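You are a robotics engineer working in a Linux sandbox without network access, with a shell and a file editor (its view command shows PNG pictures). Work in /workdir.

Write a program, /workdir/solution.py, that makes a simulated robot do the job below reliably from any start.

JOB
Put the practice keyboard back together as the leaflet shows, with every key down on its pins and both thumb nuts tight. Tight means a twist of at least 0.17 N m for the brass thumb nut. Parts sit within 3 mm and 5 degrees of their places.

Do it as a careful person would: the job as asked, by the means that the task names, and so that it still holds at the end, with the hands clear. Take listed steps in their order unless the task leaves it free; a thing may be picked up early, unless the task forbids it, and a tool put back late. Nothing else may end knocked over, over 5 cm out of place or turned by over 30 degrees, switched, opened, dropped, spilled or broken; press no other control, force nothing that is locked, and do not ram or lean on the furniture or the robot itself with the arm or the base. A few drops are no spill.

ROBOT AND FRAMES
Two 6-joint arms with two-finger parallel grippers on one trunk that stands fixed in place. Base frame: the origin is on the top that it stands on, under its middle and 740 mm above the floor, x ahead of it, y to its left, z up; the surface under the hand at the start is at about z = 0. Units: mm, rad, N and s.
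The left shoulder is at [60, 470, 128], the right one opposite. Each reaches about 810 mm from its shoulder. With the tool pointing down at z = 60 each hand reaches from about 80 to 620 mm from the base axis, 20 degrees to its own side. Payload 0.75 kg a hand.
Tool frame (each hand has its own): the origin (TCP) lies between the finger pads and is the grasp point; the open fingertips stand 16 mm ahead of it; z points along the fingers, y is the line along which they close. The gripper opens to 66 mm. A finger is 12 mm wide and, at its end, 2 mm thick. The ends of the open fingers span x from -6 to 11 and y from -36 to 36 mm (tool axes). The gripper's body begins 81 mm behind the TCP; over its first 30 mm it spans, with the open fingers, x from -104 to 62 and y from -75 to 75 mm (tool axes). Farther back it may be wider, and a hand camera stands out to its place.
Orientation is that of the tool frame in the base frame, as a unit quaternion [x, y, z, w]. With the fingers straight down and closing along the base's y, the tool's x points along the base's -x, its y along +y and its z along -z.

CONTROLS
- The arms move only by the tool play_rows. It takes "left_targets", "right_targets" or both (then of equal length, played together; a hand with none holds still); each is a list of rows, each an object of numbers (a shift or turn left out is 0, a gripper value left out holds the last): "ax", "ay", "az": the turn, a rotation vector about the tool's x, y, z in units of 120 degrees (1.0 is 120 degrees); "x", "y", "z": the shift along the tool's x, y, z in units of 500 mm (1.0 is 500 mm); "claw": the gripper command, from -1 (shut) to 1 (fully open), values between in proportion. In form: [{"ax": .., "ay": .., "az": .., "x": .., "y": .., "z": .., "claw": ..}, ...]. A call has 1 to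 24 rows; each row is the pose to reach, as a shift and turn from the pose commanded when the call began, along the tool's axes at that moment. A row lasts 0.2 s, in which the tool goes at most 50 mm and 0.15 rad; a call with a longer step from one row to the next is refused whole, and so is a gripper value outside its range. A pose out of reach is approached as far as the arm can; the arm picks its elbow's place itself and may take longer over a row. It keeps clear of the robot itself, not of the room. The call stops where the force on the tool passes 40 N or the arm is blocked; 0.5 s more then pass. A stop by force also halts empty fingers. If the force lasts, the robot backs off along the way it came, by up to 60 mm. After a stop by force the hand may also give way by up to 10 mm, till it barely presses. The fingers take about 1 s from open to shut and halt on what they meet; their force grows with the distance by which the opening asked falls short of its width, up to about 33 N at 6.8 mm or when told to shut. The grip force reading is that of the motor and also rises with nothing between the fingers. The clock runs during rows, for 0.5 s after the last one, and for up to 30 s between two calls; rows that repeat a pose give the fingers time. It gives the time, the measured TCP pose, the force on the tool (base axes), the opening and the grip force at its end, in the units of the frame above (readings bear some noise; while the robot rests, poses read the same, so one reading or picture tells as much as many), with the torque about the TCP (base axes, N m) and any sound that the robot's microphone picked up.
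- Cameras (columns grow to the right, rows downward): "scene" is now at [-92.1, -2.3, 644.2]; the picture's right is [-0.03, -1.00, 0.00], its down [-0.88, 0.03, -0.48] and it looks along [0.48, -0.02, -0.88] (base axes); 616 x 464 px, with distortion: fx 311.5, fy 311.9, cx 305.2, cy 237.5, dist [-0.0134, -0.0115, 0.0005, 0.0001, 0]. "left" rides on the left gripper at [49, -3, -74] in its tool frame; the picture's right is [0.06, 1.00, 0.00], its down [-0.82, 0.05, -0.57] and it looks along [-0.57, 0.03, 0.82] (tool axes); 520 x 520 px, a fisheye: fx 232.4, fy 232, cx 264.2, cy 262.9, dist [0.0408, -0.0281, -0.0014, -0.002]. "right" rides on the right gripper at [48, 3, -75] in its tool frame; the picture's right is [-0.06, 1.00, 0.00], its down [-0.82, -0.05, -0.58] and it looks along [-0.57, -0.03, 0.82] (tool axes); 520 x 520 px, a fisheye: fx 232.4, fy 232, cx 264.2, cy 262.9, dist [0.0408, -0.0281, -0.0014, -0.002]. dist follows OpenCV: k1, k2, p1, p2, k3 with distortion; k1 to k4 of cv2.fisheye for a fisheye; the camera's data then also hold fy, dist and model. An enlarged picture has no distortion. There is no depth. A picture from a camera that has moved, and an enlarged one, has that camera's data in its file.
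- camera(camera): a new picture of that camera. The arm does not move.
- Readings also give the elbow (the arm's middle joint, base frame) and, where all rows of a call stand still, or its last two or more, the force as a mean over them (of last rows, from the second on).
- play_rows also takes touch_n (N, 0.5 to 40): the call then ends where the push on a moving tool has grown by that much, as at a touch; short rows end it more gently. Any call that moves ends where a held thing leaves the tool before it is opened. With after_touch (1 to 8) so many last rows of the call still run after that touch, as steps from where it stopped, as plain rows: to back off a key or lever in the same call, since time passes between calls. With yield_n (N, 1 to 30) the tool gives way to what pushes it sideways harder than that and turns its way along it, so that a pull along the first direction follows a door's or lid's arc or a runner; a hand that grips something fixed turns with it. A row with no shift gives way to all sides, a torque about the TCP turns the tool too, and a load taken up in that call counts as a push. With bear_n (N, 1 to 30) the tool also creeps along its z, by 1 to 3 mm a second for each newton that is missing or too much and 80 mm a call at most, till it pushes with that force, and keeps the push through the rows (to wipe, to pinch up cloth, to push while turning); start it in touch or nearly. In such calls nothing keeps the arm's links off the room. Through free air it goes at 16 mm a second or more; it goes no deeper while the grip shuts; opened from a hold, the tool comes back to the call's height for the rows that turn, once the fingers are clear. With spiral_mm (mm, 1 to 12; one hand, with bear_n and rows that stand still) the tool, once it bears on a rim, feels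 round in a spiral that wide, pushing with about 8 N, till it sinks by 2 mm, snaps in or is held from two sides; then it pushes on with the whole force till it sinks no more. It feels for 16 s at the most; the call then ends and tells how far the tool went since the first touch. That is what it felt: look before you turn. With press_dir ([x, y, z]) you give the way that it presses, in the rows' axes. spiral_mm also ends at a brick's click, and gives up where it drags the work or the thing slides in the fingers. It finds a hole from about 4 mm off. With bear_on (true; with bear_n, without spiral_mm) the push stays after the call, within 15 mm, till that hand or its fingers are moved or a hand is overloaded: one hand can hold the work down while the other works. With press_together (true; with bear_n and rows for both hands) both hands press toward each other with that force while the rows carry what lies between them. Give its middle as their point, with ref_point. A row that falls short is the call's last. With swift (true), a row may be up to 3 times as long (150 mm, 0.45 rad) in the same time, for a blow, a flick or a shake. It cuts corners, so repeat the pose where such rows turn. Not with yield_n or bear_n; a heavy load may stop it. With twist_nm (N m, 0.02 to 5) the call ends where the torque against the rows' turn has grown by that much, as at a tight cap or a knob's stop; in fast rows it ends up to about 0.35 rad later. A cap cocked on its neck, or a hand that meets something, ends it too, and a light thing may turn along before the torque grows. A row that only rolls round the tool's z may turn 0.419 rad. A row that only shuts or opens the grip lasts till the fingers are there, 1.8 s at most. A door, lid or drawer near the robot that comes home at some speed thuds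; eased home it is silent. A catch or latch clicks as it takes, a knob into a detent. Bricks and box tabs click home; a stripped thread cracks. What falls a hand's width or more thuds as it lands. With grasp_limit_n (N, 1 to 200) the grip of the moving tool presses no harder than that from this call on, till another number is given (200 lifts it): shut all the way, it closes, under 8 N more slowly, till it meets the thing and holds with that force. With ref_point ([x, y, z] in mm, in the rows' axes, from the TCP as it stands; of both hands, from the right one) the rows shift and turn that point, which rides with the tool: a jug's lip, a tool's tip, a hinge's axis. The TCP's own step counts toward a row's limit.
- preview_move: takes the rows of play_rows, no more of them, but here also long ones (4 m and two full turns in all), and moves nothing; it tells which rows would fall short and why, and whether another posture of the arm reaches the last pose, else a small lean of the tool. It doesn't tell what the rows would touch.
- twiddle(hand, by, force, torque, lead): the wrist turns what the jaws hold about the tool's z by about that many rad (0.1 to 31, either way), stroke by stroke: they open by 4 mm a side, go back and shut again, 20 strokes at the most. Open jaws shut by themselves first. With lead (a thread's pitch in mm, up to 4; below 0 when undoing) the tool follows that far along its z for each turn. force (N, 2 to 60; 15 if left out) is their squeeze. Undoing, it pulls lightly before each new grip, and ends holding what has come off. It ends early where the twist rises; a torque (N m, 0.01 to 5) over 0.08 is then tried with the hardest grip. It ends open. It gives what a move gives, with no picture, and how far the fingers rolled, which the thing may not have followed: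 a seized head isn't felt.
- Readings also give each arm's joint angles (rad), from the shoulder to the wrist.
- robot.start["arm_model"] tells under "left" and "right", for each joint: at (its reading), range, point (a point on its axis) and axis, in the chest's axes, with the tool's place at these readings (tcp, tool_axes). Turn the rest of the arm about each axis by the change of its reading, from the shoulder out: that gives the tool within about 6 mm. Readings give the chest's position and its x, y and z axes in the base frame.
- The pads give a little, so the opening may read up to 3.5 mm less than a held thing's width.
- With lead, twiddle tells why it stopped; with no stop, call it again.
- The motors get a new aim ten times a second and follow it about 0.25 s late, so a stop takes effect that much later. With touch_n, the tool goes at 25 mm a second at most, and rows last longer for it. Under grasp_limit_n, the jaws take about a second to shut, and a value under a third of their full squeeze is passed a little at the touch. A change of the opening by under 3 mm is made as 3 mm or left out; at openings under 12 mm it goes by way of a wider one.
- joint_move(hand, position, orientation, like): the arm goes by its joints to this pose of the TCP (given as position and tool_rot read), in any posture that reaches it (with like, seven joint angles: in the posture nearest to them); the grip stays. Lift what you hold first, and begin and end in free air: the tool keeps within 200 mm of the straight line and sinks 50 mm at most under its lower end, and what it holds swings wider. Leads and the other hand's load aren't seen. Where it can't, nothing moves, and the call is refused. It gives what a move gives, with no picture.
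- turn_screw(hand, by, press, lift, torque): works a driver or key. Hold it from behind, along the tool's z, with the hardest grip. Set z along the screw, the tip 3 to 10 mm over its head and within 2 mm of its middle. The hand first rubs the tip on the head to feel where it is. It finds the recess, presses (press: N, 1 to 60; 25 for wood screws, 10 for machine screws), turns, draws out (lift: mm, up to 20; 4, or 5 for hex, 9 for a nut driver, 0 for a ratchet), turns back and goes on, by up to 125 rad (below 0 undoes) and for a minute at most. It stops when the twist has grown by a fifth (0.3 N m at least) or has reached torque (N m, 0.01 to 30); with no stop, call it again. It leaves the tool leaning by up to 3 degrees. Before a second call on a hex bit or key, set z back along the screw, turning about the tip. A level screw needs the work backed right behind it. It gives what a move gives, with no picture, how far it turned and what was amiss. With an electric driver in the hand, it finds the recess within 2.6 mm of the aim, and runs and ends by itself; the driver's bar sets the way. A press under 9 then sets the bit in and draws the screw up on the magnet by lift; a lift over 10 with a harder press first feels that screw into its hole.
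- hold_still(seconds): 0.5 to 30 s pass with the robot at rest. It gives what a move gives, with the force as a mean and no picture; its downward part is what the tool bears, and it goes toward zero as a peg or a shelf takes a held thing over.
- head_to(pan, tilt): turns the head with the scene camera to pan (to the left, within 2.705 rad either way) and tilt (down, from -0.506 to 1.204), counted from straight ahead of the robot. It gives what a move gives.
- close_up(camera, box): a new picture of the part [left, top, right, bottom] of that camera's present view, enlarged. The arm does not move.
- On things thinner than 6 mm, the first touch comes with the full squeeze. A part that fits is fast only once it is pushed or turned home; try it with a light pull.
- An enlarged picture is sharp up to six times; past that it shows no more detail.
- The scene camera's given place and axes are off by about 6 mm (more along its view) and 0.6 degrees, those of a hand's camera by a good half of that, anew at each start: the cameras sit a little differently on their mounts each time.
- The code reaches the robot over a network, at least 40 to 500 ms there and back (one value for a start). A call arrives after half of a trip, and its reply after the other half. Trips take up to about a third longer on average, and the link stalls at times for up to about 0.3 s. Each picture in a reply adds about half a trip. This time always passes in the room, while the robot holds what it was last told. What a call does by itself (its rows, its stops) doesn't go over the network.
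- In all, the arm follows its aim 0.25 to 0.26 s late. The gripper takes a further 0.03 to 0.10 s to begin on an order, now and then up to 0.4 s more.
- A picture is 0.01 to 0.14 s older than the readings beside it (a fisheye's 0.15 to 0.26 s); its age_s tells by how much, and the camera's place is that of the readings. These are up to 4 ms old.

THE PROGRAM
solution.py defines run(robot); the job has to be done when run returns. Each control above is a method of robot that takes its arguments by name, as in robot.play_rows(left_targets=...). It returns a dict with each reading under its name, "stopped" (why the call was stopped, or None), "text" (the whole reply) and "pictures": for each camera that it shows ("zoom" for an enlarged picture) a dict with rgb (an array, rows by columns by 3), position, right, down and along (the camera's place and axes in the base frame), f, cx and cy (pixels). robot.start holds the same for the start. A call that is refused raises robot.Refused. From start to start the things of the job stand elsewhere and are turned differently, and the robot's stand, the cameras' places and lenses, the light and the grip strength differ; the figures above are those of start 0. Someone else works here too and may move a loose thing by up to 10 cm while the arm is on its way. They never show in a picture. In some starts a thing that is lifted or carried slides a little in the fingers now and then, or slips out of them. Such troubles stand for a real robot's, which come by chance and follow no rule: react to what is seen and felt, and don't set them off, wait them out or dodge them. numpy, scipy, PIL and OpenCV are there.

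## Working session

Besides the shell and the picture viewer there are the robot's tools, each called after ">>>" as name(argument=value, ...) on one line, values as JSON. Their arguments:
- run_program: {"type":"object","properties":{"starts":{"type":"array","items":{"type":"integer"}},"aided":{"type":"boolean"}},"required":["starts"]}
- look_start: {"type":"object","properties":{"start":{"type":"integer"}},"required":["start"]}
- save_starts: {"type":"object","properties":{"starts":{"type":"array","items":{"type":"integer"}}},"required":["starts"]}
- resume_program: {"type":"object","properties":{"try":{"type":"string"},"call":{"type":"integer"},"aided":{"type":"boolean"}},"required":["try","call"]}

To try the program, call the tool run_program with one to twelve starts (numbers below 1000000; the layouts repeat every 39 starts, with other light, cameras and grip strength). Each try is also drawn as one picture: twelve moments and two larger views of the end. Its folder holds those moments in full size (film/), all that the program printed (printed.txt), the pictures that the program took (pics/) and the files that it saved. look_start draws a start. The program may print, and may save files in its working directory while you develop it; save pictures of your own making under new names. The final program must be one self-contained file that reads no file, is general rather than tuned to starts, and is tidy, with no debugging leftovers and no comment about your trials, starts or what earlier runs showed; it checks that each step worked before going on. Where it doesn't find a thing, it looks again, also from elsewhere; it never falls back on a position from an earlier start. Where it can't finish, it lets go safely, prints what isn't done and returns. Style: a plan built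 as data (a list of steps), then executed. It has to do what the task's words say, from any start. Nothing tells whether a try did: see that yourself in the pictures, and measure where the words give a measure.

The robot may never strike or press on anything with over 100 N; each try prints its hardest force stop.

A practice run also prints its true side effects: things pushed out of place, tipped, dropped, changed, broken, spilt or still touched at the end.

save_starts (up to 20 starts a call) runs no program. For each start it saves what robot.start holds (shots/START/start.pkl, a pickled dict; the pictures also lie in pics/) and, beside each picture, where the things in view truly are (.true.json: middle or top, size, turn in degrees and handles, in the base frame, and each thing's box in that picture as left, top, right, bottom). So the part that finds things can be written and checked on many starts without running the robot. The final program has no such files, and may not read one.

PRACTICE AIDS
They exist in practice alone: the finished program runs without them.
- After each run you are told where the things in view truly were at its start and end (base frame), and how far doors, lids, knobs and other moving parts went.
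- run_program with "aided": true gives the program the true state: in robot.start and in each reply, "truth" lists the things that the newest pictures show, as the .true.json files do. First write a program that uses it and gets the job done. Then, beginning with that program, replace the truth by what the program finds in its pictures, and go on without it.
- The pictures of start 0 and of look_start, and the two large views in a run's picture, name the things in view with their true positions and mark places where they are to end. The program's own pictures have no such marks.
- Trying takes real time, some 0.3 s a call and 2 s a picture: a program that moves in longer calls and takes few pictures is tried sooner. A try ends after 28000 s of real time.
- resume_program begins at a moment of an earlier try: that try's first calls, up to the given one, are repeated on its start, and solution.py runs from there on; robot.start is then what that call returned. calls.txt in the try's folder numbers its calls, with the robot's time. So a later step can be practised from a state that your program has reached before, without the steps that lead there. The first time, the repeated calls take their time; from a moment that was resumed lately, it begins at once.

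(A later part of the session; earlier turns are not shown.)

>>> run_program(starts=[159,166,175,176,178,181,186,194], aided=true)

```text
start 159: the program ran to its end; ended at 2067 s after 1157 calls; force stops 0; side effects: none; picture: runs/033_start159/film.png
truly, at the start (base frame, mm): red-dot piano key middle [431.0, 242.0, 22.0], turned 180.0 degrees; orange-dot piano key middle [485.0, -282.0, 22.0], turned 0.0 degrees; yellow-dot piano key middle [327.0, -282.0, 22.0], turned 0.0 degrees; green-dot piano key middle [480.0, 242.0, 22.0], turned 180.0 degrees; teal-dot piano key middle [336.0, 242.0, 22.0], turned 180.0 degrees; blue-dot piano key middle [379.0, -282.0, 22.0], turned 0.0 degrees; purple-dot piano key middle [392.0, 242.0, 22.0], turned 180.0 degrees; pink-dot piano key middle [433.0, -282.0, 22.0], turned 0.0 degrees; black piano key middle [290.0, 217.0, 24.0], turned 180.0 degrees; black piano key middle [247.0, 217.0, 24.0], turned 180.0 degrees; black piano key middle [133.0, 224.0, 21.0], turned -130.0 degrees; black piano key middle [282.0, -257.0, 24.0], turned 0.0 degrees; black piano key middle [237.0, -257.0, 24.0], turned 0.0 degrees; cheek block middle [462.0, 425.0, 23.0], turned 110.0 degrees; cheek block middle [425.0, -428.0, 25.0], turned -90.0 degrees; front slat middle [80.0, -226.0, 13.0], turned -64.0 degrees
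truly, at the end (base frame, mm): red-dot piano key middle [385.0, 63.0, 54.0], turned -90.0 degrees; orange-dot piano key middle [386.0, 39.0, 54.0], turned -90.0 degrees; yellow-dot piano key middle [385.0, 16.0, 54.0], turned -90.0 degrees; green-dot piano key middle [385.0, -8.0, 54.0], turned -90.0 degrees; teal-dot piano key middle [386.0, -31.0, 54.0], turned -90.0 degrees; blue-dot piano key middle [386.0, -55.0, 54.0], turned -90.0 degrees; purple-dot piano key middle [386.0, -78.0, 54.0], turned -90.0 degrees; pink-dot piano key middle [384.0, -102.0, 54.0], turned -91.0 degrees; black piano key middle [410.0, 25.0, 56.0], turned -90.0 degrees; black piano key middle [410.0, 53.0, 56.0], turned -90.0 degrees; black piano key middle [410.0, -70.0, 56.0], turned -90.0 degrees; black piano key middle [410.0, -43.0, 56.0], turned -90.0 degrees; black piano key middle [410.0, -16.0, 56.0], turned -90.0 degrees; cheek block middle [335.0, 88.0, 45.0], turned 90.0 degrees; cheek block middle [336.0, -126.0, 45.0], turned 90.0 degrees; front slat middle [267.0, -20.0, 41.0], turned -90.0 degrees
seating the white key E: the right arm was stopped: stopped in row 5 (right hand): the held thing left the tool; the commanded pose is now the measured one
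seating the front slat: the front slat is not seen in the other hand
seating the front slat: the front slat is not seen in the other hand
The keyboard is together and both thumb nuts are tight.

start 166: the program ran to its end; ended at 1830 s after 760 calls; force stops 0; side effects: none; picture: runs/033_start166/film.png
truly, at the start (base frame, mm): red-dot piano key middle [431.0, 242.0, 22.0], turned 180.0 degrees; orange-dot piano key middle [485.0, -282.0, 22.0], turned 0.0 degrees; yellow-dot piano key middle [327.0, -282.0, 22.0], turned 0.0 degrees; green-dot piano key middle [480.0, 242.0, 22.0], turned 180.0 degrees; teal-dot piano key middle [336.0, 242.0, 22.0], turned 180.0 degrees; blue-dot piano key middle [379.0, -282.0, 22.0], turned 0.0 degrees; purple-dot piano key middle [392.0, 242.0, 22.0], turned 180.0 degrees; pink-dot piano key middle [433.0, -282.0, 22.0], turned 0.0 degrees; black piano key middle [290.0, 217.0, 24.0], turned 180.0 degrees; black piano key middle [247.0, 217.0, 24.0], turned 180.0 degrees; black piano key middle [122.0, 199.0, 21.0], turned -54.0 degrees; black piano key middle [282.0, -257.0, 24.0], turned 0.0 degrees; black piano key middle [237.0, -257.0, 24.0], turned 0.0 degrees; cheek block middle [523.0, 439.0, 11.0], turned 47.0 degrees; cheek block middle [425.0, -428.0, 25.0], turned -90.0 degrees; front slat middle [102.0, -11.0, 13.0], turned -101.0 degrees
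truly, at the end (base frame, mm): red-dot piano key middle [385.0, 62.0, 54.0], turned -90.0 degrees; orange-dot piano key middle [385.0, 39.0, 54.0], turned -90.0 degrees; yellow-dot piano key middle [385.0, 15.0, 54.0], turned -90.0 degrees; green-dot piano key middle [385.0, -8.0, 54.0], turned -90.0 degrees; teal-dot piano key middle [385.0, -32.0, 54.0], turned -90.0 degrees; blue-dot piano key middle [386.0, -55.0, 54.0], turned -90.0 degrees; purple-dot piano key middle [385.0, -79.0, 54.0], turned -90.0 degrees; pink-dot piano key middle [386.0, -103.0, 54.0], turned -90.0 degrees; black piano key middle [411.0, 24.0, 56.0], turned -90.0 degrees; black piano key middle [411.0, 53.0, 56.0], turned -90.0 degrees; black piano key middle [122.0, 199.0, 21.0], turned -54.0 degrees; black piano key middle [410.0, -16.0, 56.0], turned -90.0 degrees; black piano key middle [410.0, -44.0, 56.0], turned -90.0 degrees; cheek block middle [523.0, 439.0, 11.0], turned 47.0 degrees; cheek block middle [425.0, -428.0, 25.0], turned -90.0 degrees; front slat middle [102.0, -11.0, 13.0], turned -101.0 degrees
seating the black key A sharp: the fingers missed the black key
seating the black key A sharp: the fingers missed the black key
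seating the black key A sharp: the fingers missed the black key
seating the black key A sharp: the fingers missed the black key
seating the black key A sharp: the fingers missed the black key
seating the black key A sharp: the fingers missed the black key
seating the black key A sharp: the fingers missed the black key
seating the black key A sharp: the fingers missed the black key
Not done: seating the black key A sharp; seating the left cheek; seating the right cheek; seating the front slat; seating the red rail; seating the left thumb nut; seating the right thumb nut; tightening the left thumb nut; tightening the right thumb nut

start 175: the program ran to its end; ended at 2213 s after 1093 calls; force stops 0; side effects: none; picture: runs/033_start175/film.png
truly, at the start (base frame, mm): red-dot piano key middle [431.0, 242.0, 22.0], turned 180.0 degrees; orange-dot piano key middle [485.0, -282.0, 22.0], turned 0.0 degrees; yellow-dot piano key middle [327.0, -282.0, 22.0], turned 0.0 degrees; green-dot piano key middle [480.0, 242.0, 22.0], turned 180.0 degrees; teal-dot piano key middle [336.0, 242.0, 22.0], turned 180.0 degrees; blue-dot piano key middle [379.0, -282.0, 22.0], turned 0.0 degrees; purple-dot piano key middle [392.0, 242.0, 22.0], turned 180.0 degrees; pink-dot piano key middle [433.0, -282.0, 22.0], turned 0.0 degrees; black piano key middle [290.0, 217.0, 24.0], turned 180.0 degrees; black piano key middle [247.0, 217.0, 24.0], turned 180.0 degrees; black piano key middle [132.0, 224.0, 21.0], turned 44.0 degrees; black piano key middle [282.0, -257.0, 24.0], turned 0.0 degrees; black piano key middle [237.0, -257.0, 24.0], turned 0.0 degrees; cheek block middle [465.0, 398.0, 25.0], turned 82.0 degrees; cheek block middle [548.0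, -405.0, 11.0], turned 171.0 degrees; front slat middle [185.0, -20.0, 21.0], turned -90.0 degrees
truly, at the end (base frame, mm): red-dot piano key middle [385.0, 62.0, 54.0], turned -90.0 degrees; orange-dot piano key middle [384.0, 39.0, 54.0], turned -90.0 degrees; yellow-dot piano key middle [385.0, 16.0, 54.0], turned -90.0 degrees; green-dot piano key middle [386.0, -8.0, 54.0], turned -90.0 degrees; teal-dot piano key middle [386.0, -31.0, 54.0], turned -90.0 degrees; blue-dot piano key middle [385.0, -55.0, 54.0], turned -90.0 degrees; purple-dot piano key middle [385.0, -79.0, 54.0], turned -90.0 degrees; pink-dot piano key middle [384.0, -102.0, 54.0], turned -90.0 degrees; black piano key middle [410.0, 25.0, 56.0], turned -90.0 degrees; black piano key middle [410.0, 53.0, 56.0], turned -90.0 degrees; black piano key middle [409.0, -71.0, 56.0], turned -90.0 degrees; black piano key middle [410.0, -17.0, 56.0], turned -90.0 degrees; black piano key middle [409.0, -43.0, 56.0], turned -90.0 degrees; cheek block middle [336.0, 88.0, 45.0], turned -90.0 degrees; cheek block middle [335.0, -127.0, 45.0], turned 90.0 degrees; front slat middle [267.0, -19.0, 41.0], turned 90.0 degrees
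seating the right cheek: no cheek was found that can be brought to its place
seating the right cheek: no cheek was found that can be brought to its place
seating the right cheek: the cheek is not seen in the other hand
The keyboard is together and both thumb nuts are tight.

start 176: the program ran to its end; ended at 2339 s after 1111 calls; force stops 0; side effects: none; picture: runs/033_start176/film.png
truly, at the start (base frame, mm): red-dot piano key middle [431.0, 242.0, 22.0], turned 180.0 degrees; orange-dot piano key middle [485.0, -282.0, 22.0], turned 0.0 degrees; yellow-dot piano key middle [327.0, -282.0, 22.0], turned 0.0 degrees; green-dot piano key middle [480.0, 242.0, 22.0], turned 180.0 degrees; teal-dot piano key middle [336.0, 242.0, 22.0], turned 180.0 degrees; blue-dot piano key middle [379.0, -282.0, 22.0], turned 0.0 degrees; purple-dot piano key middle [392.0, 242.0, 22.0], turned 180.0 degrees; pink-dot piano key middle [433.0, -282.0, 22.0], turned 0.0 degrees; black piano key middle [290.0, 217.0, 24.0], turned 180.0 degrees; black piano key middle [247.0, 217.0, 24.0], turned 180.0 degrees; black piano key middle [204.0, 217.0, 24.0], turned 180.0 degrees; black piano key middle [282.0, -257.0, 24.0], turned 0.0 degrees; black piano key middle [237.0, -257.0, 24.0], turned 0.0 degrees; cheek block middle [544.0, 321.0, 11.0], turned 169.0 degrees; cheek block middle [425.0, -428.0, 25.0], turned -90.0 degrees; front slat middle [100.0, -39.0, 13.0], turned -92.0 degrees
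truly, at the end (base frame, mm): red-dot piano key middle [385.0, 62.0, 54.0], turned -90.0 degrees; orange-dot piano key middle [386.0, 37.0, 54.0], turned -90.0 degrees; yellow-dot piano key middle [385.0, 14.0, 54.0], turned -90.0 degrees; green-dot piano key middle [386.0, -9.0, 54.0], turned -90.0 degrees; teal-dot piano key middle [385.0, -33.0, 54.0], turned -91.0 degrees; blue-dot piano key middle [385.0, -57.0, 54.0], turned -91.0 degrees; purple-dot piano key middle [386.0, -80.0, 54.0], turned -91.0 degrees; pink-dot piano key middle [385.0, -104.0, 54.0], turned -91.0 degrees; black piano key middle [410.0, -72.0, 56.0], turned -90.0 degrees; black piano key middle [410.0, 23.0, 56.0], turned -90.0 degrees; black piano key middle [411.0, 52.0, 56.0], turned -90.0 degrees; black piano key middle [409.0, -17.0, 56.0], turned -90.0 degrees; black piano key middle [409.0, -45.0, 56.0], turned -90.0 degrees; cheek block middle [336.0, -128.0, 45.0], turned -90.0 degrees; cheek block middle [337.0, 87.0, 45.0], turned 90.0 degrees; front slat middle [267.0, -21.0, 41.0], turned -90.0 degrees
seating the left cheek: a pose is out of the reach of the right arm
seating the left cheek: the cheek is not seen in the other hand
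The keyboard is together and both thumb nuts are tight.

start 178: the program ran to its end; ended at 1832 s after 1003 calls; force stops 0; side effects: none; picture: runs/033_start178/film.png
truly, at the start (base frame, mm): red-dot piano key middle [431.0, 292.0, 22.0], turned 180.0 degrees; orange-dot piano key middle [485.0, -232.0, 22.0], turned 0.0 degrees; yellow-dot piano key middle [327.0, -232.0, 22.0], turned 0.0 degrees; green-dot piano key middle [480.0, 292.0, 22.0], turned 180.0 degrees; teal-dot piano key middle [336.0, 292.0, 22.0], turned 180.0 degrees; blue-dot piano key middle [379.0, -232.0, 22.0], turned 0.0 degrees; purple-dot piano key middle [392.0, 292.0, 22.0], turned 180.0 degrees; pink-dot piano key middle [433.0, -232.0, 22.0], turned 0.0 degrees; black piano key middle [290.0, 267.0, 24.0], turned 180.0 degrees; black piano key middle [247.0, 267.0, 24.0], turned 180.0 degrees; black piano key middle [137.0, 276.0, 21.0], turned -40.0 degrees; black piano key middle [282.0, -207.0, 24.0], turned 0.0 degrees; black piano key middle [182.0, -269.0, 24.0], turned -4.0 degrees; cheek block middle [411.0, 442.0, 25.0], turned 81.0 degrees; cheek block middle [425.0, -378.0, 25.0], turned -90.0 degrees; front slat middle [185.0, 30.0, 21.0], turned -90.0 degrees
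truly, at the end (base frame, mm): red-dot piano key middle [386.0, 113.0, 54.0], turned -90.0 degrees; orange-dot piano key middle [386.0, 89.0, 54.0], turned -90.0 degrees; yellow-dot piano key middle [385.0, 65.0, 54.0], turned -90.0 degrees; green-dot piano key middle [387.0, 42.0, 54.0], turned -90.0 degrees; teal-dot piano key middle [387.0, 18.0, 54.0], turned -90.0 degrees; blue-dot piano key middle [385.0, -5.0, 54.0], turned -90.0 degrees; purple-dot piano key middle [385.0, -29.0, 54.0], turned -91.0 degrees; pink-dot piano key middle [385.0, -52.0, 54.0], turned -91.0 degrees; black piano key middle [411.0, 75.0, 56.0], turned -90.0 degrees; black piano key middle [411.0, 103.0, 56.0], turned -90.0 degrees; black piano key middle [412.0, 33.0, 56.0], turned -90.0 degrees; black piano key middle [411.0, -20.0, 56.0], turned -90.0 degrees; black piano key middle [410.0, 6.0, 56.0], turned -90.0 degrees; cheek block middle [338.0, 137.0, 45.0], turned -90.0 degrees; cheek block middle [336.0, -77.0, 45.0], turned -90.0 degrees; front slat middle [268.0, 30.0, 41.0], turned 90.0 degrees
The keyboard is together and both thumb nuts are tight.

start 181: the program ran to its end; ended at 2004 s after 1095 calls; force stops 0; side effects: none; picture: runs/033_start181/film.png
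truly, at the start (base frame, mm): red-dot piano key middle [431.0, 342.0, 22.0], turned 180.0 degrees; orange-dot piano key middle [485.0, -182.0, 22.0], turned 0.0 degrees; yellow-dot piano key middle [327.0, -182.0, 22.0], turned 0.0 degrees; green-dot piano key middle [480.0, 342.0, 22.0], turned 180.0 degrees; teal-dot piano key middle [336.0, 342.0, 22.0], turned -180.0 degrees; blue-dot piano key middle [379.0, -182.0, 22.0], turned 0.0 degrees; purple-dot piano key middle [392.0, 342.0, 22.0], turned -180.0 degrees; pink-dot piano key middle [433.0, -182.0, 22.0], turned 0.0 degrees; black piano key middle [290.0, 317.0, 24.0], turned 180.0 degrees; black piano key middle [247.0, 317.0, 24.0], turned 180.0 degrees; black piano key middle [139.0, 272.0, 22.0], turned 66.0 degrees; black piano key middle [282.0, -157.0, 24.0], turned 0.0 degrees; black piano key middle [237.0, -157.0, 24.0], turned 0.0 degrees; cheek block middle [477.0, 506.0, 25.0], turned -93.0 degrees; cheek block middle [425.0, -328.0, 25.0], turned -90.0 degrees; front slat middle [172.0, -34.0, 21.0], turned 103.0 degrees
truly, at the end (base frame, mm): red-dot piano key middle [385.0, 161.0, 54.0], turned -89.0 degrees; orange-dot piano key middle [385.0, 137.0, 54.0], turned -89.0 degrees; yellow-dot piano key middle [386.0, 113.0, 54.0], turned -90.0 degrees; green-dot piano key middle [387.0, 90.0, 54.0], turned -90.0 degrees; teal-dot piano key middle [387.0, 66.0, 54.0], turned -90.0 degrees; blue-dot piano key middle [386.0, 43.0, 54.0], turned -90.0 degrees; purple-dot piano key middle [386.0, 20.0, 54.0], turned -90.0 degrees; pink-dot piano key middle [386.0, -5.0, 54.0], turned -90.0 degrees; black piano key middle [410.0, 123.0, 56.0], turned -90.0 degrees; black piano key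 middle [411.0, 150.0, 56.0], turned -90.0 degrees; black piano key middle [411.0, 81.0, 56.0], turned -90.0 degrees; black piano key middle [412.0, 27.0, 56.0], turned -90.0 degrees; black piano key middle [411.0, 55.0, 56.0], turned -90.0 degrees; cheek block middle [336.0, -30.0, 45.0], turned 90.0 degrees; cheek block middle [337.0, 185.0, 45.0], turned -90.0 degrees; front slat middle [268.0, 78.0, 41.0], turned -90.0 degrees
The keyboard is together and both thumb nuts are tight.

start 186: the program ran to its end; ended at 2937 s after 1767 calls; force stops 1, the hardest at 47 N; side effects: none; picture: runs/033_start186/film.png
truly, at the start (base frame, mm): red-dot piano key middle [431.0, 292.0, 22.0], turned 180.0 degrees; orange-dot piano key middle [485.0, -232.0, 22.0], turned 0.0 degrees; yellow-dot piano key middle [327.0, -232.0, 22.0], turned 0.0 degrees; green-dot piano key middle [480.0, 292.0, 22.0], turned 180.0 degrees; teal-dot piano key middle [336.0, 292.0, 22.0], turned 180.0 degrees; blue-dot piano key middle [379.0, -232.0, 22.0], turned 0.0 degrees; purple-dot piano key middle [392.0, 292.0, 22.0], turned 180.0 degrees; pink-dot piano key middle [433.0, -232.0, 22.0], turned 0.0 degrees; black piano key middle [290.0, 267.0, 24.0], turned 180.0 degrees; black piano key middle [247.0, 267.0, 24.0], turned 180.0 degrees; black piano key middle [140.0, 257.0, 21.0], turned -149.0 degrees; black piano key middle [282.0, -207.0, 24.0], turned 0.0 degrees; black piano key middle [237.0, -207.0, 24.0], turned 0.0 degrees; cheek block middle [517.0, 440.0, 25.0], turned -85.0 degrees; cheek block middle [425.0, -378.0, 25.0], turned -90.0 degrees; front slat middle [185.0, 30.0, 21.0], turned -90.0 degrees
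truly, at the end (base frame, mm): red-dot piano key middle [414.0, 97.0, 54.0], turned -96.0 degrees; orange-dot piano key middle [411.0, 73.0, 54.0], turned -96.0 degrees; yellow-dot piano key middle [408.0, 51.0, 54.0], turned -96.0 degrees; green-dot piano key middle [406.0, 27.0, 54.0], turned -96.0 degrees; teal-dot piano key middle [404.0, 4.0, 54.0], turned -96.0 degrees; blue-dot piano key middle [401.0, -20.0, 54.0], turned -96.0 degrees; purple-dot piano key middle [398.0, -43.0, 54.0], turned -96.0 degrees; pink-dot piano key middle [395.0, -66.0, 54.0], turned -96.0 degrees; black piano key middle [433.0, 57.0, 56.0], turned -96.0 degrees; black piano key middle [438.0, 84.0, 56.0], turned -97.0 degrees; black piano key middle [424.0, -38.0, 56.0], turned -97.0 degrees; black piano key middle [425.0, -10.0, 56.0], turned -97.0 degrees; black piano key middle [428.0, 16.0, 56.0], turned -96.0 degrees; cheek block middle [367.0, 128.0, 45.0], turned -97.0 degrees; cheek block middle [343.0, -86.0, 45.0], turned 84.0 degrees; front slat middle [286.0, 28.0, 41.0], turned -96.0 degrees
seating the front slat: the front slat didn't find its guides
seating the front slat: a pose is out of the reach of the right arm
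seating the front slat: the left arm was stopped: stopped in row 6 (left hand): the force on the tool passed its limit at 47 N (the readings are from after the stop); the commanded pose is now the measured one
seating the front slat: the front slat didn't find its guides
seating the front slat: the front slat didn't find its guides
tightening the left thumb nut: the hand doesn't get to the left thumb nut
The keyboard is together and both thumb nuts are tight.

start 194: the program ran to its end; ended at 1849 s after 1071 calls; force stops 0; side effects: none; picture: runs/033_start194/film.png
truly, at the start (base frame, mm): red-dot piano key middle [515.0, 388.0, 22.0], turned 0.0 degrees; orange-dot piano key middle [485.0, -232.0, 22.0], turned 0.0 degrees; yellow-dot piano key middle [327.0, -232.0, 22.0], turned 0.0 degrees; green-dot piano key middle [480.0, 292.0, 22.0], turned 180.0 degrees; teal-dot piano key middle [336.0, 292.0, 22.0], turned 180.0 degrees; blue-dot piano key middle [379.0, -232.0, 22.0], turned 0.0 degrees; purple-dot piano key middle [392.0, 292.0, 22.0], turned 180.0 degrees; pink-dot piano key middle [433.0, -232.0, 22.0], turned 0.0 degrees; black piano key middle [290.0, 267.0, 24.0], turned 180.0 degrees; black piano key middle [247.0, 267.0, 24.0], turned 180.0 degrees; black piano key middle [143.0, 253.0, 21.0], turned 148.0 degrees; black piano key middle [282.0, -207.0, 24.0], turned 0.0 degrees; black piano key middle [237.0, -207.0, 24.0], turned 0.0 degrees; cheek block middle [425.0, 438.0, 25.0], turned -90.0 degrees; cheek block middle [425.0, -378.0, 25.0], turned -90.0 degrees; front slat middle [223.0, 32.0, 21.0], turned 85.0 degrees
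truly, at the end (base frame, mm): red-dot piano key middle [384.0, 112.0, 54.0], turned -90.0 degrees; orange-dot piano key middle [384.0, 87.0, 54.0], turned -90.0 degrees; yellow-dot piano key middle [384.0, 65.0, 54.0], turned -90.0 degrees; green-dot piano key middle [385.0, 41.0, 54.0], turned -91.0 degrees; teal-dot piano key middle [385.0, 17.0, 54.0], turned -91.0 degrees; blue-dot piano key middle [384.0, -7.0, 54.0], turned -91.0 degrees; purple-dot piano key middle [384.0, -30.0, 54.0], turned -91.0 degrees; pink-dot piano key middle [384.0, -53.0, 54.0], turned -90.0 degrees; black piano key middle [409.0, 102.0, 56.0], turned -90.0 degrees; black piano key middle [409.0, 73.0, 56.0], turned -90.0 degrees; black piano key middle [409.0, 32.0, 56.0], turned -91.0 degrees; black piano key middle [409.0, 5.0, 56.0], turned -90.0 degrees; black piano key middle [409.0, -22.0, 56.0], turned -90.0 degrees; cheek block middle [335.0, 137.0, 45.0], turned 90.0 degrees; cheek block middle [333.0, -78.0, 45.0], turned 90.0 degrees; front slat middle [266.0, 31.0, 41.0], turned 90.0 degrees
The keyboard is together and both thumb nuts are tight.
```

```bash
cd /workdir; ./seatstat 033; grep -n "==.*A sharp" runs/033_start166/log.txt | head -3; t=$(grep "==.*A sharp" runs/033_start166/log.txt | head -1 | awk '{print $1}'); t2=$(grep "==.*A sharp" runs/033_start166/log.txt | sed -n 3p | awk '{print $1}'); ./tr 033_start166 $t $t2 "  frame "; grep "found" runs/033_start166/log.txt | head -24
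```

```text
white rocks [(0, 62), (1, 2)] scores [0.52, 0.57, 0.62, 0.63, 0.68, 0.7, 0.72, 0.76] median 0.86 z [1.85, 1.99, 2.16, 2.23]
black rocks [(0, 36), (1, 3)] scores [0.38, 0.41, 0.42, 0.44, 0.46, 0.47, 0.5, 0.5] median 0.68 z [2.42, 2.6, 3.69, 4.57]
cheek rocks [(0, 14)] scores [0.49, 0.69, 0.77, 0.77, 0.8, 0.81, 0.82, 0.85] median 0.85 z [1.02, 1.34, 1.38, 1.51]
slat rocks [(0, 2), (1, 1), (2, 3)] scores [0.78, 0.8, 0.81, 0.83, 0.85, 0.85, 0.85, 0.86] median 0.85 z [1.06, 1.16, 3.69, 3.79]
rail rocks [(0, 7)] scores [0.72, 0.75, 0.76, 0.76, 0.77, 0.77, 0.79] median 0.76 z [0.78, 1.37, 1.39, 1.4]
nut rocks [(0, 11)] scores [0.53, 0.6, 0.6, 0.61, 0.62, 0.63, 0.64, 0.64] median 0.64 z [1.08, 1.2, 1.22, 1.35]
8 Trouble('the fingers missed the black key')
3 Trouble("the front slat didn't find its guides")
2 Trouble('the front slat is not seen in the other hand')
2 Trouble('no cheek was found that can be brought to its place')
2 Trouble('the cheek is not seen in the other hand')
2 Trouble('a pose is out of the reach of the right arm')
1 Trouble('the right arm was stopped: stopped in row 5 (right hand): the held thing left the
1 Trouble('the left arm was stopped: stopped in row 6 (left hand): the force on the tool pas
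1 Trouble("the hand doesn't get to the left thumb nut")
1028:1543 == seating the black key A sharp t 1010.8 call 533
1066:1719 == seating the black key A sharp t 1055.0 call 558
1106:1981 == seating the black key A sharp t 1155.5 call 586

1543 sight black key 0.71 203 [-0.4 -0.16 -1.42 0.01 0.85 0.41] [k130] [k131]
1543 SEATED black key G sharp 0.71 [-0.64 -0.21 -1.32 -0.63 -0.68 -0.34] [0.71]
1543 == seating the black key A sharp t 1010.8 call 533
1543 route black key A sharp 7.6 [('right', array([-62., 0., 25.]), array([ 0.5, -0. , -0.9]), 0)]
1543 travel right [ 31. 128. 93.] via 2 margin -18.2 q [ 1.81 0.88 0.74 -0.59 1.33 -1.89]
1545 follow right [-104. -49. -91. 83. 129. -104.] [71.74 6.01]
1546 ASTRAY right [-104. -44. -99. 83. 136. -104.]
1547 grip right 46.8 46.9 0.1 None
1547 sight black key 0.57 196 [-3.19 -2.59 -0.49 0.32 0.05 -0.47] [k132]
1548 grip right 29.8 29.9 0.1 None
1551 glide right None [ 55.26 -12.83 44.9 -2.89 3.86 -5.01] [-109. -56. -71. 95. 132. -105.] F [-0.6, 2.9, 2.6]
1553 glide right None [ 54.55 -14.58 41.91 -3.12 3.55 -4.82] [-106. -66. -42. 91. 118. -101.] F [0.6, -1.1, 1.6]
1554 sight black key 0.60 159 [-0.15 -0.28 -0.48 0.09 0.06 0.2 ] [k133]
1556 glide right None [ 52.85 -15.85 37.6 -3.29 3.63 -4.8 ] [-104. -71. -19. 93. 106. -93.] F [0.9, -2.1, 2.1]
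1558 glide right None [ 50.86 -17.97 34.73 -3.28 3.6 -4.96] [-99. -81. 11. 90. 92. -79.] F [-0.1, -3.2, 1.4]
1560 glide right 0 [ 49.92 -13.23 38.03 -2.15 3.51 -4.74] [-97. -76. -7. 86. 85. -77.] F [0.6, 3.1, 1.7]
1561 grip right 0 0.0 20.4 None
1562 grip right 17.8 18.0 0.1 None
1564 glide right None [ 53.85 -10.74 32.74 -2.82 3.46 -4.56] [-110. 31. -191. 73. 175. -110.] F [0.1, -0.6, -2.4]
1564 TROUBLE seating the black key A sharp Trouble('the fingers missed the black key') 
1564 glide right None [38.74 -3.51 -3.11 -0.31 1.15 -2.6 ] [-74. 8. -10. 24. -1. -22.] F [0.4, -2.7, -0.4]
1564 travel right [ 280. -470. 280.] via 2 margin 7.0 q [ 0.05 -0.48 1.87 -0.03 1.74 0.06]
1568 follow right [-45. 107. -87. -24. 18. -2.] [29.17 3.72]
1575 sight cheek 0.91 120 [ 0.18 -0.12 -0.12 -0.07 0.09 -0.07] [k134]
1575 sight cheek 0.80 127 [-0.11 0.06 -0.12 -0.07 0.05 -0.34] [k135]
1576 sight front slat 0.76 198 [ 0.07 0. -0.24 -0.11 -0.02 -0.03] [k136]
1576 sight thumb nut 0.69 42 [ 0.03 0.08 -0.03 -0.06 0.07 -0. ] [k138]
1576 sight thumb nut 0.44 34 [ 2.13 -0.61 0.58 -0. 0.09 -0. ] [k139]
1718 found black key 0.40 [127. 193. 20.] [ 0.05 -0.03 1. ] [k140]
1719 == seating the black key A sharp t 1055.0 call 558
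1719 route black key A sharp 7.3 [('right', array([-62., 0., 25.]), array([ 0.5, -0. , -0.9]), 0)]
1719 travel right [ 32. 127. 93.] via 2 margin -14.3 q [ 1.81 0.87 0.78 -0.59 1.3 -1.88]
1739 follow right [-100. -75. -61. 58. 96. -55.] [78.99 6.62]
1740 ASTRAY right [-101. -75. -62. 58. 96. -55.]
1740 grip right 46.8 47.0 0.1 None
1741 sight black key 0.58 185 [-3.59 -2.36 -0.51 0.29 0.16 0.2 ] [k141]
1763 reconsider black key 0.22 0.25 [0.08 0.01 1. ]
1771 grip right 17.8 18.0 0.1 None
1774 glide right None [55.6 -9.35 52.51 0.04 2.63 -6.07] [-101. -77. -44. 60. 98. -57.] F [-0.2, -0.1, 1.3]
1776 glide right None [ 54.79 -11.18 47.85 -0.23 2.52 -6.16] [-98. -83. -18. 58. 86. -47.] F [0.1, -1.9, 1.1]
1777 sight black key 0.59 142 [ 0.45 -0.51 -0.28 -0.01 0. -0.02] [k142]
1780 glide right None [ 53.72 -11.24 46.11 -0.16 2.31 -5.59] [-96. -89. 2. 54. 71. -47.] F [0.5, 1.8, 1.7]
1782 glide right None [51.59 -9.86 47.85 0.56 2.35 -5.48] [-92. -95. 11. 51. 59. -38.] F [0.5, 1.5, 2.5]
1784 glide right 0 [51.02 -9.06 42.92 0.25 2.44 -5.59] [-91. -83. 3. 54. 60. -37.] F [0.6, -1.2, 1.1]
1785 grip right 0 0.0 19.8 None
1786 grip right 17.8 18.0 0.0 None
1787 glide right None [53.32 -9.62 40.38 0.23 2.48 -5.68] [-101. -27. -98. 52. 104. -55.] F [-0.5, 1.9, -3.7]
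1787 TROUBLE seating the black key A sharp Trouble('the fingers missed the black key') 
1789 glide right None [ 57.24 -14.11 48.88 1.77 2.07 -5.15] [-111. 88. -349. 29. 204. -107.] F [0.4, -3.6, -0.4]
1789 travel right [ 280. -470. 280.] via 2 margin 7.0 q [ 0.05 -0.48 1.87 -0.03 1.74 0.06]
1790 follow right [ 1431. 1322. -1633. -427. 37. -2153.] [555.93 164.18]
1794 ASTRAY right [ 3. -0. -3. 6. 2. 1.]
1802 sight cheek 0.92 119 [ 0.19 -0.1 -0.12 -0.09 0.05 -0.02] [k143]
1802 sight cheek 0.81 130 [-0. 0.1 -0.05 -0.14 -0.13 -0.23] [k144]
1802 sight front slat 0.75 200 [ 0.07 0.02 -0.19 -0.07 0.02 -0.03] [k145]
1803 sight thumb nut 0.70 43 [ 0.03 0.01 -0.04 -0.07 0.07 -0. ] [k147]
1803 sight thumb nut 0.44 34 [ 0.16 -0.09 0.05 -0.01 0.02 -0. ] [k148]
1981 found black key 0.31 [127. 193. 18.] [ 0.06 -0.27 0.96] [k149]
1981 == seating the black key A sharp t 1155.5 call 586
1981 route black key A sharp 13.8 [('left', array([-62., 0., 25.]), array([ 0.5, -0. , -0.9]), 0)]
  54 found white key C 0.77 [434. 237.  21.] [-0.    0.01  1.  ]
  90 found white key D 0.73 [ 490. -286.   21.] [-0.   -0.01  1.  ]
 124 found white key E 0.84 [ 333. -287.   21.] [-0.01 -0.02  1.  ]
 156 found white key F 0.81 [483. 237.  21.] [0.01 0.02 1.  ]
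 186 found white key G 0.82 [340. 236.  21.] [0.   0.02 1.  ]
 216 found white key A 0.82 [ 385. -287.   21.] [-0.   -0.01  1.  ]
 245 found white key B 0.81 [396. 237.  21.] [0.   0.02 1.  ]
 270 found white key top C 0.81 [ 439. -286.   21.] [-0.   -0.02  1.  ]
 293 found black key 0.79 [ 288. -262.   23.] [ 0.01 -0.    1.  ]
 315 found black key 0.77 [ 243. -262.   23.] [0.   0.01 1.  ]
 337 found black key 0.76 [251. 211.  24.] [ 0.01 -0.    1.  ]
 359 found black key 0.82 [294. 212.  23.] [0.01 0.01 1.  ]
 380 found black key 0.62 [127. 193.  21.] [ 0.05 -0.05  1.  ]
 395 found cheek 0.77 [ 431. -432.   25.] [0.01 0.01 1.  ]
 432 found front slat 0.59 [108. -16.  12.] [0.01 0.01 1.  ]
 438 found red rail 0.80 [229. -25.  14.] [-0.   -0.04  1.  ]
 443 found thumb nut 0.61 [284. 350.  16.] [ 0.   -0.01  1.  ]
 494 found cheek 0.53 [529. 436.   6.] [0.08 1.   0.  ]
 508 found thumb nut 0.37 [ 531. -352.    7.] [0. 0. 1.]
1718 found black key 0.40 [127. 193.  20.] [ 0.05 -0.03  1.  ]
1981 found black key 0.31 [127. 193.  18.] [ 0.06 -0.27  0.96]
2228 found black key 0.46 [127. 193.  20.] [ 0.05 -0.03  1.  ]
2403 found black key 0.30 [128. 193.  17.] [ 0.06 -0.27  0.96]
2623 found black key 0.49 [127. 193.  20.] [ 0.05 -0.03  1.  ]
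```

```bash
cd /workdir; ls runs/033_start166 | grep -v "^k[0-9]\|^state"; sed -n '532,540p;558,575p' runs/033_start166/calls.txt | cut -c1-260; grep "route\|ASTRAY\|travel.*margin -" runs/033_start166/log.txt | tail -40 | cut -c1-150
```

```text
calls.txt
film
film.png
log.txt
pics
printed.txt
solution.py
532 1011.0 s camera
533 1011.5 s close_up
534 1015.9 s play_rows
535 1016.8 s play_rows
536 1018.1 s play_rows
537 1018.3 s camera
538 1019.9 s play_rows
539 1024.2 s play_rows
540 1028.2 s play_rows
558 1058.0 s close_up
559 1093.6 s play_rows
560 1096.7 s play_rows
561 1097.5 s play_rows
562 1099.2 s play_rows
563 1099.4 s camera
564 1116.6 s play_rows
565 1121.1 s play_rows
566 1125.4 s play_rows
567 1125.6 s camera
568 1129.8 s play_rows
569 1133.9 s play_rows
570 1138.0 s play_rows
571 1139.5 s play_rows
572 1141.0 s play_rows
573 1144.0 s play_rows
574 1146.9 s play_rows
575 1147.8 s play_rows
1410 route black key F sharp 0.0 [('right', array([-41.,  -0.,  23.]), array([ 0.,  0., -1.]), 0)]
1468 route black key G sharp 0.6 [('right', array([-40.,   0.,  23.]), array([ 0.,  0., -1.]), 0)]
1489 route black key G sharp 0.0 [('right', array([-40.,  -0.,  24.]), array([ 0.,  0., -1.]), 0)]
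1543 route black key A sharp 7.6 [('right', array([-62.,   0.,  25.]), array([ 0.5, -0. , -0.9]), 0)]
1543   travel right [ 31. 128.  93.] via 2 margin -18.2 q [ 1.81  0.88  0.74 -0.59  1.33 -1.89]
1546   ASTRAY right [-104.  -44.  -99.   83.  136. -104.]
1719 route black key A sharp 7.3 [('right', array([-62.,   0.,  25.]), array([ 0.5, -0. , -0.9]), 0)]
1719   travel right [ 32. 127.  93.] via 2 margin -14.3 q [ 1.81  0.87  0.78 -0.59  1.3  -1.88]
1740   ASTRAY right [-101.  -75.  -62.   58.   96.  -55.]
1794   ASTRAY right [ 3. -0. -3.  6.  2.  1.]
1981 route black key A sharp 13.8 [('left', array([-62.,   0.,  25.]), array([ 0.5, -0. , -0.9]), 0)]
1982   travel left [ 20. 145.  87.] via 4 margin -14.0 q [ 1.99  0.23  1.9  -0.5   1.46 -0.24]
2048 route black key A sharp 9.3 [('right', array([-28.,   0.,  25.]), array([ 0.5, -0. , -0.9]), 7)]
2048   travel left [280. 470. 280.] via 4 margin -17.2 q [-0.02 -0.44  1.83  0.01  1.78  0.04]
2064   travel right [ 63. 146.  94.] via 2 margin -7.9 q [ 1.73  0.84  0.83 -0.56  1.16 -1.96]
2069   ASTRAY right [ -29.  -35. -125.   41.  143.  -34.]
2116   ASTRAY right [ 9. -1. -3. -4. -5.  3.]
2228 route black key A sharp 7.0 [('right', array([-62.,   0.,  25.]), array([ 0.5, -0. , -0.9]), 0)]
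2228   travel right [ 31. 127.  93.] via 2 margin -16.1 q [ 1.81  0.87  0.76 -0.59  1.31 -1.88]
2249   ASTRAY right [-97. -81. -57.  39. 131.  48.]
2298   ASTRAY right [-14.  -9.   0.   4.   8.  -5.]
2403 route black key A sharp 14.4 [('left', array([-62.,   0.,  25.]), array([ 0.5, -0. , -0.9]), 0)]
2403   travel left [ 20. 145.  86.] via 4 margin -14.0 q [ 1.99  0.24  1.9  -0.5   1.46 -0.24]
2447 route black key A sharp 10.0 [('right', array([-28.,   0.,  25.]), array([ 0.5, -0. , -0.9]), 7)]
2448   travel left [280. 470. 280.] via 4 margin -18.0 q [-0.02 -0.44  1.83  0.01  1.78  0.04]
2462   travel right [ 66. 145.  90.] via 2 margin -9.5 q [ 1.73  0.82  0.89 -0.58  1.11 -1.93]
2467   ASTRAY right [ -28.  -38. -116.   44.  131.  -46.]
2506   travel right [ 280. -470.  280.] via 2 margin -2.5 q [ 0.05 -0.48  1.87 -0.03  1.74  0.06]
2623 route black key A sharp 6.8 [('right', array([-62.,   0.,  25.]), array([ 0.5, -0. , -0.9]), 0)]
2623   travel right [ 31. 127.  93.] via 2 margin -14.1 q [ 1.8   0.86  0.78 -0.59  1.3  -1.88]
2644   ASTRAY right [-107.   -2. -157.   37.  122.   -5.]
2691   ASTRAY right [-10.  -8.  17.   6.   2.  -6.]
2798 route black key A sharp 6.8 [('right', array([-62.,   0.,  25.]), array([ 0.5, -0. , -0.9]), 0)]
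2798   travel right [ 31. 127.  93.] via 2 margin -16.0 q [ 1.8   0.86  0.78 -0.59  1.3  -1.88]
2819   ASTRAY right [-93. -71. -93.  51. 145.  21.]
2874   ASTRAY right [-5. -7. -2.  5.  3.  1.]
2976 route black key A sharp 7.2 [('right', array([-62.,   0.,  25.]), array([ 0.5, -0. , -0.9]), 0)]
2977   travel right [ 31. 127.  92.] via 2 margin -16.7 q [ 1.81  0.87  0.78 -0.59  1.3  -1.88]
3000   ASTRAY right [-96. -73. -97.  56. 148.  20.]
3050   ASTRAY right [-14.  -4.  -1.  10.   1.  -2.]
```

View /workdir/runs/033_start166/film.png

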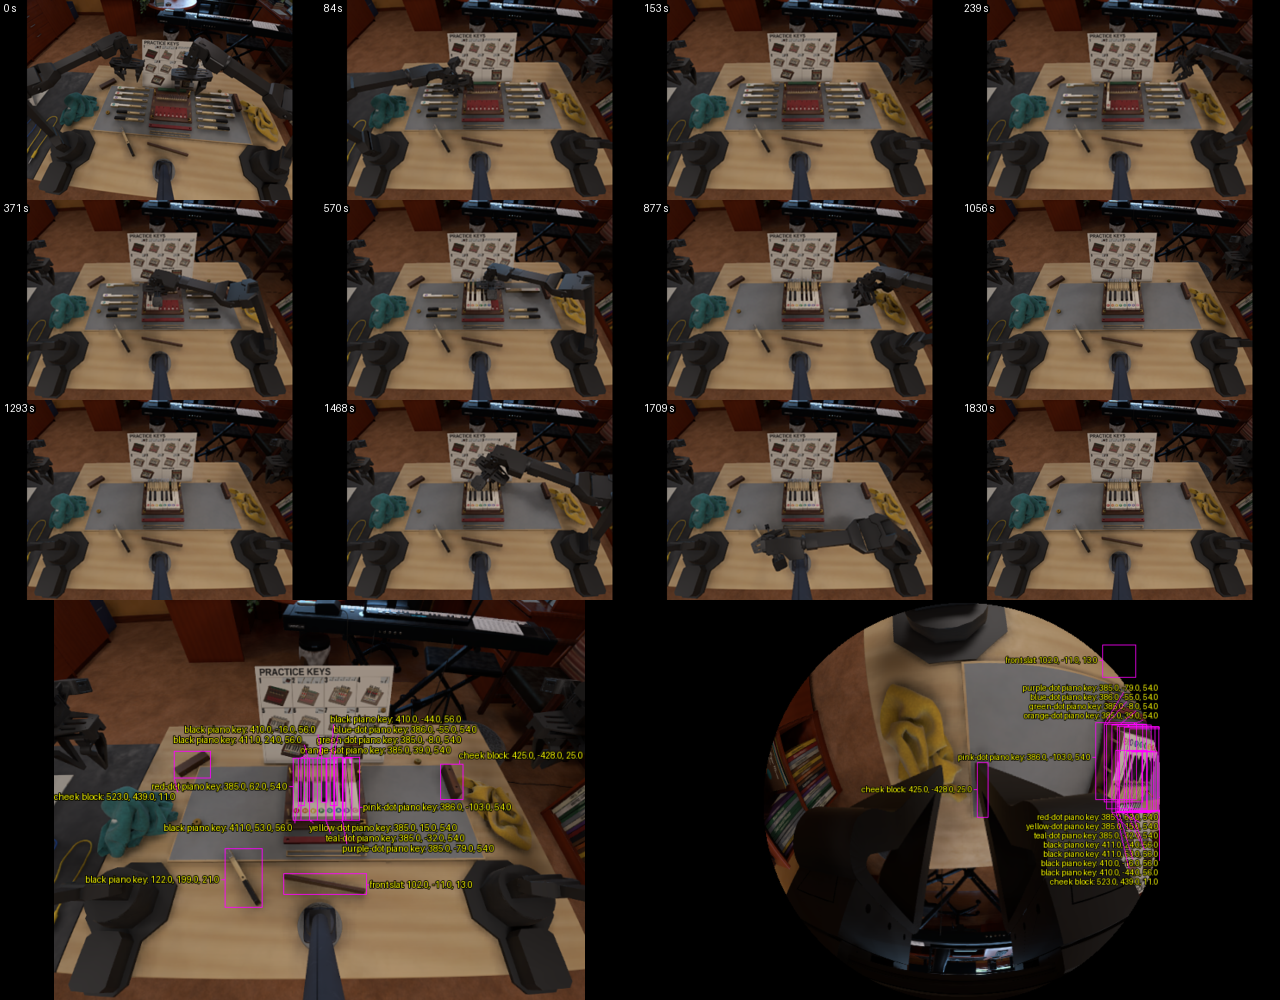

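```bash
cd /workdir; ./sl 033_start186 "slat" | sed 's/\[k[0-9]*\]\[k\([0-9]*\)\]/[\1]/g' | cut -c1-260 | grep -v '^ *$' | head -70
```

```text
1827 == seating the front slat t 1254.0 call 704
  route front slat 5.8 [('left', ([0., 0., 20.]), ([0., 0., -1.]), 0)] [181][k182]route front slat 4.0 [('left', ([-0., 0., 20.]), ([-0., -0., -1.]), 0)] [184]
  1863 seen [-0.4 -4.6 67.0 0.3 -4.7 60.7]  h46/45 h41/40[186]
  1869 seen [0.9 0.8 40.4 1.1 0.7 38.9]  h31/33 h30/30 h24/24[188]
  1877 seen [-2.4 -1.1 22.6 -2.5 -1.1 24.0]  h19/20 h19/18 h27/28 h22/23 h22/20 h21/19 h29/29 h25/25 h20/20 h17/18 h26/26 h26/25 h20/19 h18/18 h16/15 h15/16[190]
  1906 seen [-1.1 0.0 17.7 -1.1 -0.0 14.9]  h16/16 h29/28 h24/23[192]
  1925 seen [-1.1 0.1 25.9 -1.2 0.1 22.3]  h20/20 h17/19 h26/27 h23/23 h19/19 h17/18 h17/17 h17/17[194]
  1962 seen [-1.7 -0.2 19.3 -0.9 -0.2 16.1]  h17/17 h27/26 h23/23[196]
  1984 seen [-0.8 0.0 23.1 -0.0 0.0 21.4]  h19/20 h19/20 h17/16 h17/16[198]
  2005 seen [-3.0 0.0 20.1 -2.4 0.0 17.0]  h26/27 h25/24[200]
  2026 seen [-3.4 -0.0 23.5 -2.9 -0.0 25.1]  h22/21 h19/18 h25/26 h22/23 h20/20 h18/18 h24/25 h24/24 h19/18 h19/18 h24/25 h25/25 h20/21 h19/19 h19/18 h19/18[202][204][206][208][210][212][214][216]
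  2108 seen [-2.8 -0.3 18.3 -5.9 -0.4 25.2]  h25/26 h21/22[218]
  2133 seen [-4.3 0.6 18.3 -4.7 0.6 22.5]  h22/21 h21/20 h25/25 h23/22 h21/21 h21/21 h26/26 h26/25 h20/21 h20/21 h25/26 h24/24 h21/21 h21/21 h21/20 h21/20[220]
  2202 seen [-5.0 -1.2 22.8 -3.9 -1.2 21.0]  h25/25 h24/22[222]
  2219 seen [-4.3 -2.3 22.6 -3.5 -2.3 21.9]  h22/21 h22/21 h24/25 h23/23 h21/21 h22/20 h27/27 h21/21 h21/21 h21/21 h24/25 h24/24 h21/21 h21/21 h22/20 h21/20[224]
  2293 seen [-4.8 -1.5 23.7 -4.2 -1.5 23.0]  h39/40
  2300 TROUBLE seating the front slat Trouble("the front slat didn't find its guides")[226][228][230][232][234][236][238][240][242][244][246][248][250]
2329 == seating the front slat t 1465.8 call 854
  route front slat 22.2 [('left', ([-1., -4., 11.]), ([0.1, -0.2, -1.]), 0), ('right', ([25., 1., 13.]), ([-0.3, 1. , -0.]), 0), ('left', ([-25., 0., 20.]), ([0., 0., -1.]), 0)] [k251]
  2351 TROUBLE seating the front slat Trouble('a pose is out of the reach of the right arm')[253][255]
2406 == seating the front slat t 1545.7 call 886
  route front slat 5.1 [('left', ([0., 0., 20.]), ([0., 0., -1.]), 0)] [257][k258]route front slat 4.0 [('left', ([-0., -0., 20.]), ([-0., 0., -1.]), 0)] [260]
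  2451 seen [19.2 17.2 67.8 12.5 17.0 62.5]  h47/48 h40/40[262]
  2457 seen [12.4 5.1 40.0 8.6 5.1 39.9]  h36/36 h30/31 h30/31[264]
  2474 seen [13.4 7.8 27.0 11.4 7.5 36.3]  h31/31 h32/30 h31/30 h32/30 h32/29 h32/29 h31/30 h31/30 h32/29 h32/28 h31/30 h31/29 h30/27 h30/26 h27/22 h26/22[266]
  2564 seen [15.4 7.6 24.9 11.2 7.6 21.8]  h22/25 h23/23[268]
  2583 seen [16.1 7.2 23.9 11.7 6.9 35.3]  h29/28 h28/26 h27/27 h28/25 h28/26 h27/24 h26/26 h27/25 h27/25 h28/24 h27/25 h26/25 h27/24 h27/24 h24/20 h24/20[270]
  2678 seen [14.0 8.0 25.4 7.8 7.7 36.1]  h29/31 h28/29[272]
  2695 seen [14.3 8.3 26.2 8.3 7.9 37.0]  h30/29 h26/23 h25/25 h26/24 h26/24 h26/24 h24/25 h24/24 h24/24 h24/23 h24/25 h24/24 h24/24 h24/23 h25/22 h25/22[274]
  2780 seen [8.6 7.8 24.2 3.7 7.6 32.8]  h26/30 h27/29[276]
  2799 seen [6.5 10.4 28.8 2.8 10.3 33.2]  2807 STOP left stopped in row 6 (left hand): the force on the tool passed its limit at 47 
  2807 TROUBLE seating the front slat Trouble('the left arm was stopped: stopped in row 6 (left hand): the force on the tool passed [278][280][282][k283]
2832 == seating the front slat t 1716.3 call 991
  route front slat 22.2 [('left', ([-16., 1., 2.]), ([-0.2, 0. , -1.]), 0), ('right', ([-50., -1., 13.]), ([0.3, -1. , -0.]), 0), ('left', ([0., 0., 20.]), ([0., 0., -1.]), 0)] [285][k286]route front slat 12.1 [('right', ([-49., -0., 13.]), ([0.3, -1. , 0.]), 
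  2908 seen [6.0 -3.7 70.8 3.3 -3.8 64.9]  h48/47 h42/42[293]
  2914 seen [0.6 -1.3 41.3 1.2 -1.3 41.5]  h35/36 h28/29 h24/23[295]
  2921 seen [-2.7 -0.2 22.4 -3.5 -0.2 22.5]  h19/20 h18/18 h25/28 h20/22 h18/19 h18/19 h28/27 h23/23 h22/21 h19/19 h19/18 h19/18[297]
  2958 seen [-1.0 -0.0 19.1 -1.2 -0.1 17.2]  h18/17 h25/26 h22/23[299]
  2978 seen [-1.1 -0.2 23.5 0.3 -0.2 22.3]  h21/21 h20/19 h24/25 h21/21 h20/20 h19/19 h26/26 h23/23 h20/20 h19/19 h19/18 h19/18[301]
  3034 seen [-0.8 -0.5 17.5 0.4 -0.5 15.3]  h17/16 h27/28 h24/25[303]
  3051 seen [0.2 0.1 24.6 0.8 0.1 22.8]  h21/21 h18/18 h15/15 h16/15[305]
  3068 seen [0.6 -0.5 16.8 -0.1 -0.5 14.6]  h16/16 h26/27 h26/26[307]
  3086 seen [-0.9 -0.6 26.2 -1.2 -0.6 26.2]  h21/21 h19/18 h26/26 h22/23 h18/18 h17/17 h26/26 h24/24 h20/20 h18/19 h26/27 h25/26 h20/20 h18/19 h16/17 h16/17[309]
  3154 seen [-1.4 0.9 17.0 -0.3 0.9 16.9]  h17/17 h26/27 h24/23[311]
  3171 seen [-1.6 -1.0 23.9 -1.3 -1.0 21.8]  h22/22 h17/17 h26/26 h26/25 h21/19 h17/18 h25/26 h21/21 h19/19 h18/18 h25/26 h20/21 h20/20 h18/18 h16/17 h16/16[313]
  3242 seen [-2.0 -0.3 16.6 -1.7 -0.3 17.0]  h17/18 h28/28 h24/23[315]
  3261 seen [-0.7 -1.4 24.0 -0.0 -1.4 20.5]  h22/22 h19/18 h25/26 h25/25 h21/20 h19/19 h26/27 h25/25 h21/21 h19/18 h16/15 h17/15[317]
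  3318 seen [-0.6 -2. 16.5 -1.1 -2. 16.4]  h17/16 h43/43
  3330 TROUBLE seating the front slat Trouble("the front slat didn't find its guides")[319][321]
3370 == seating the front slat t 1992.0 call 1171
  route front slat 5.1 [('left', ([0., 0., 20.]), ([0., 0., -1.]), 0)] [323][k324]route front slat 4.0 [('left', ([0., -0., 20.]), ([-0., 0., -1.]), 0)] [326]
  3405 seen [7.0 -0.6 64.3 6.2 -0.6 62.3]  h48/47 h41/40[328]
  3411 seen [0.0 0.1 42.1 1.8 0.1 40.7]  h32/33 h27/28 h22/22[330]
  3417 seen [-2.4 -0.0 19.7 -3.5 -0.0 21.6]  h19/20 h19/19 h27/28 h24/25 h20/20 h18/19 h26/26 h22/23 h21/21 h19/19 h18/17 h18/17[332]
  3440 seen [-1.9 -0.0 19.1 -1.6 -0.0 16.6]  h18/17 h27/28 h25/24[334]
  3459 seen [-2.8 -1.2 26.2 -0.9 -1.2 22.6]  h21/21 h19/18 h27/27 h23/24 h21/21 h19/19 h27/28 h24/24 h21/20 h18/18 h26/26 h23/23 h20/20 h19/19 h17/17 h18/17[336]
  3531 seen [-0.2 -0.7 16.2 -0.3 -0.7 16.4]  h16/16 h27/27 h24/24[338]
  3549 seen [-0.1 0.5 24.4 0.3 0.5 22.9]  h22/22 h20/19 h29/28 h23/23 h19/19 h16/16 h26/27 h22/22 h22/21 h20/19 h28/28 h25/24 h21/20 h18/17 h17/15 h16/15[340]
  3616 seen [0.2 -0.7 16.5 -0.1 -0.7 16.0]  h16/16 h25/26 h23/23[342]
  3636 seen [0.4 1.0 22.1 0.5 1.0 22.9]  h21/21 h19/19 h17/16 h17/16[344]
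  3659 seen [-0.1 0.2 16.9 0.1 0.2 16.0]  h16/16 h25/27 h21/23[346]
  3678 seen [-4.9 0.2 26.2 -2.4 0.2 23.3]  h21/21 h21/20 h27/27 h23/22 h20/21 h20/19 h25/26 h21/22 h20/20 h19/20 h26/26 h24/24 h20/20 h19/19 h19/19 h20/19[348]
  3751 seen [-1.4 -2.2 16.8 -2.4 -2.2 16.0]  h26/26 h24/24[350]
  3769 seen [-2.1 -0.7 23.7 -2.5 -0.8 25.0]  h21/21 h20/19 h26/25 h21/22 h20/20 h19/18 h27/26 h27/26 h18/18 h18/18 h26/26 h24/23 h21/21 h18/18 h17/16 h17/16[352]
  3837 seen [-1.5 -0.5 17.8 -0.9 -0.5 16.2]  h17/17 h40/43
  3850 TROUBLE seating the front slat Trouble("the front slat didn't find its guides")[354][356][358][360][362][364][366][368][370][372][374][376][378]
3895 == seating the front slat t 2232.6 call 1335
  route front slat 5.1 [('left', ([0., 0., 20.]), ([0., 0., -1.]), 0)] [380][k381]route front slat 4.0 [('left', ([0., -0., 20.]), ([0., 0., -1.]), 0)] [383]
  3937 seen [18.3 -0.4 68.6 13.7 -0.5 68.0]  h47/48 h40/40[385]
  3943 seen [4.3 2.9 42.7 2.9 2.9 40.6]  h38/37 h29/29 h29/28[387]
```

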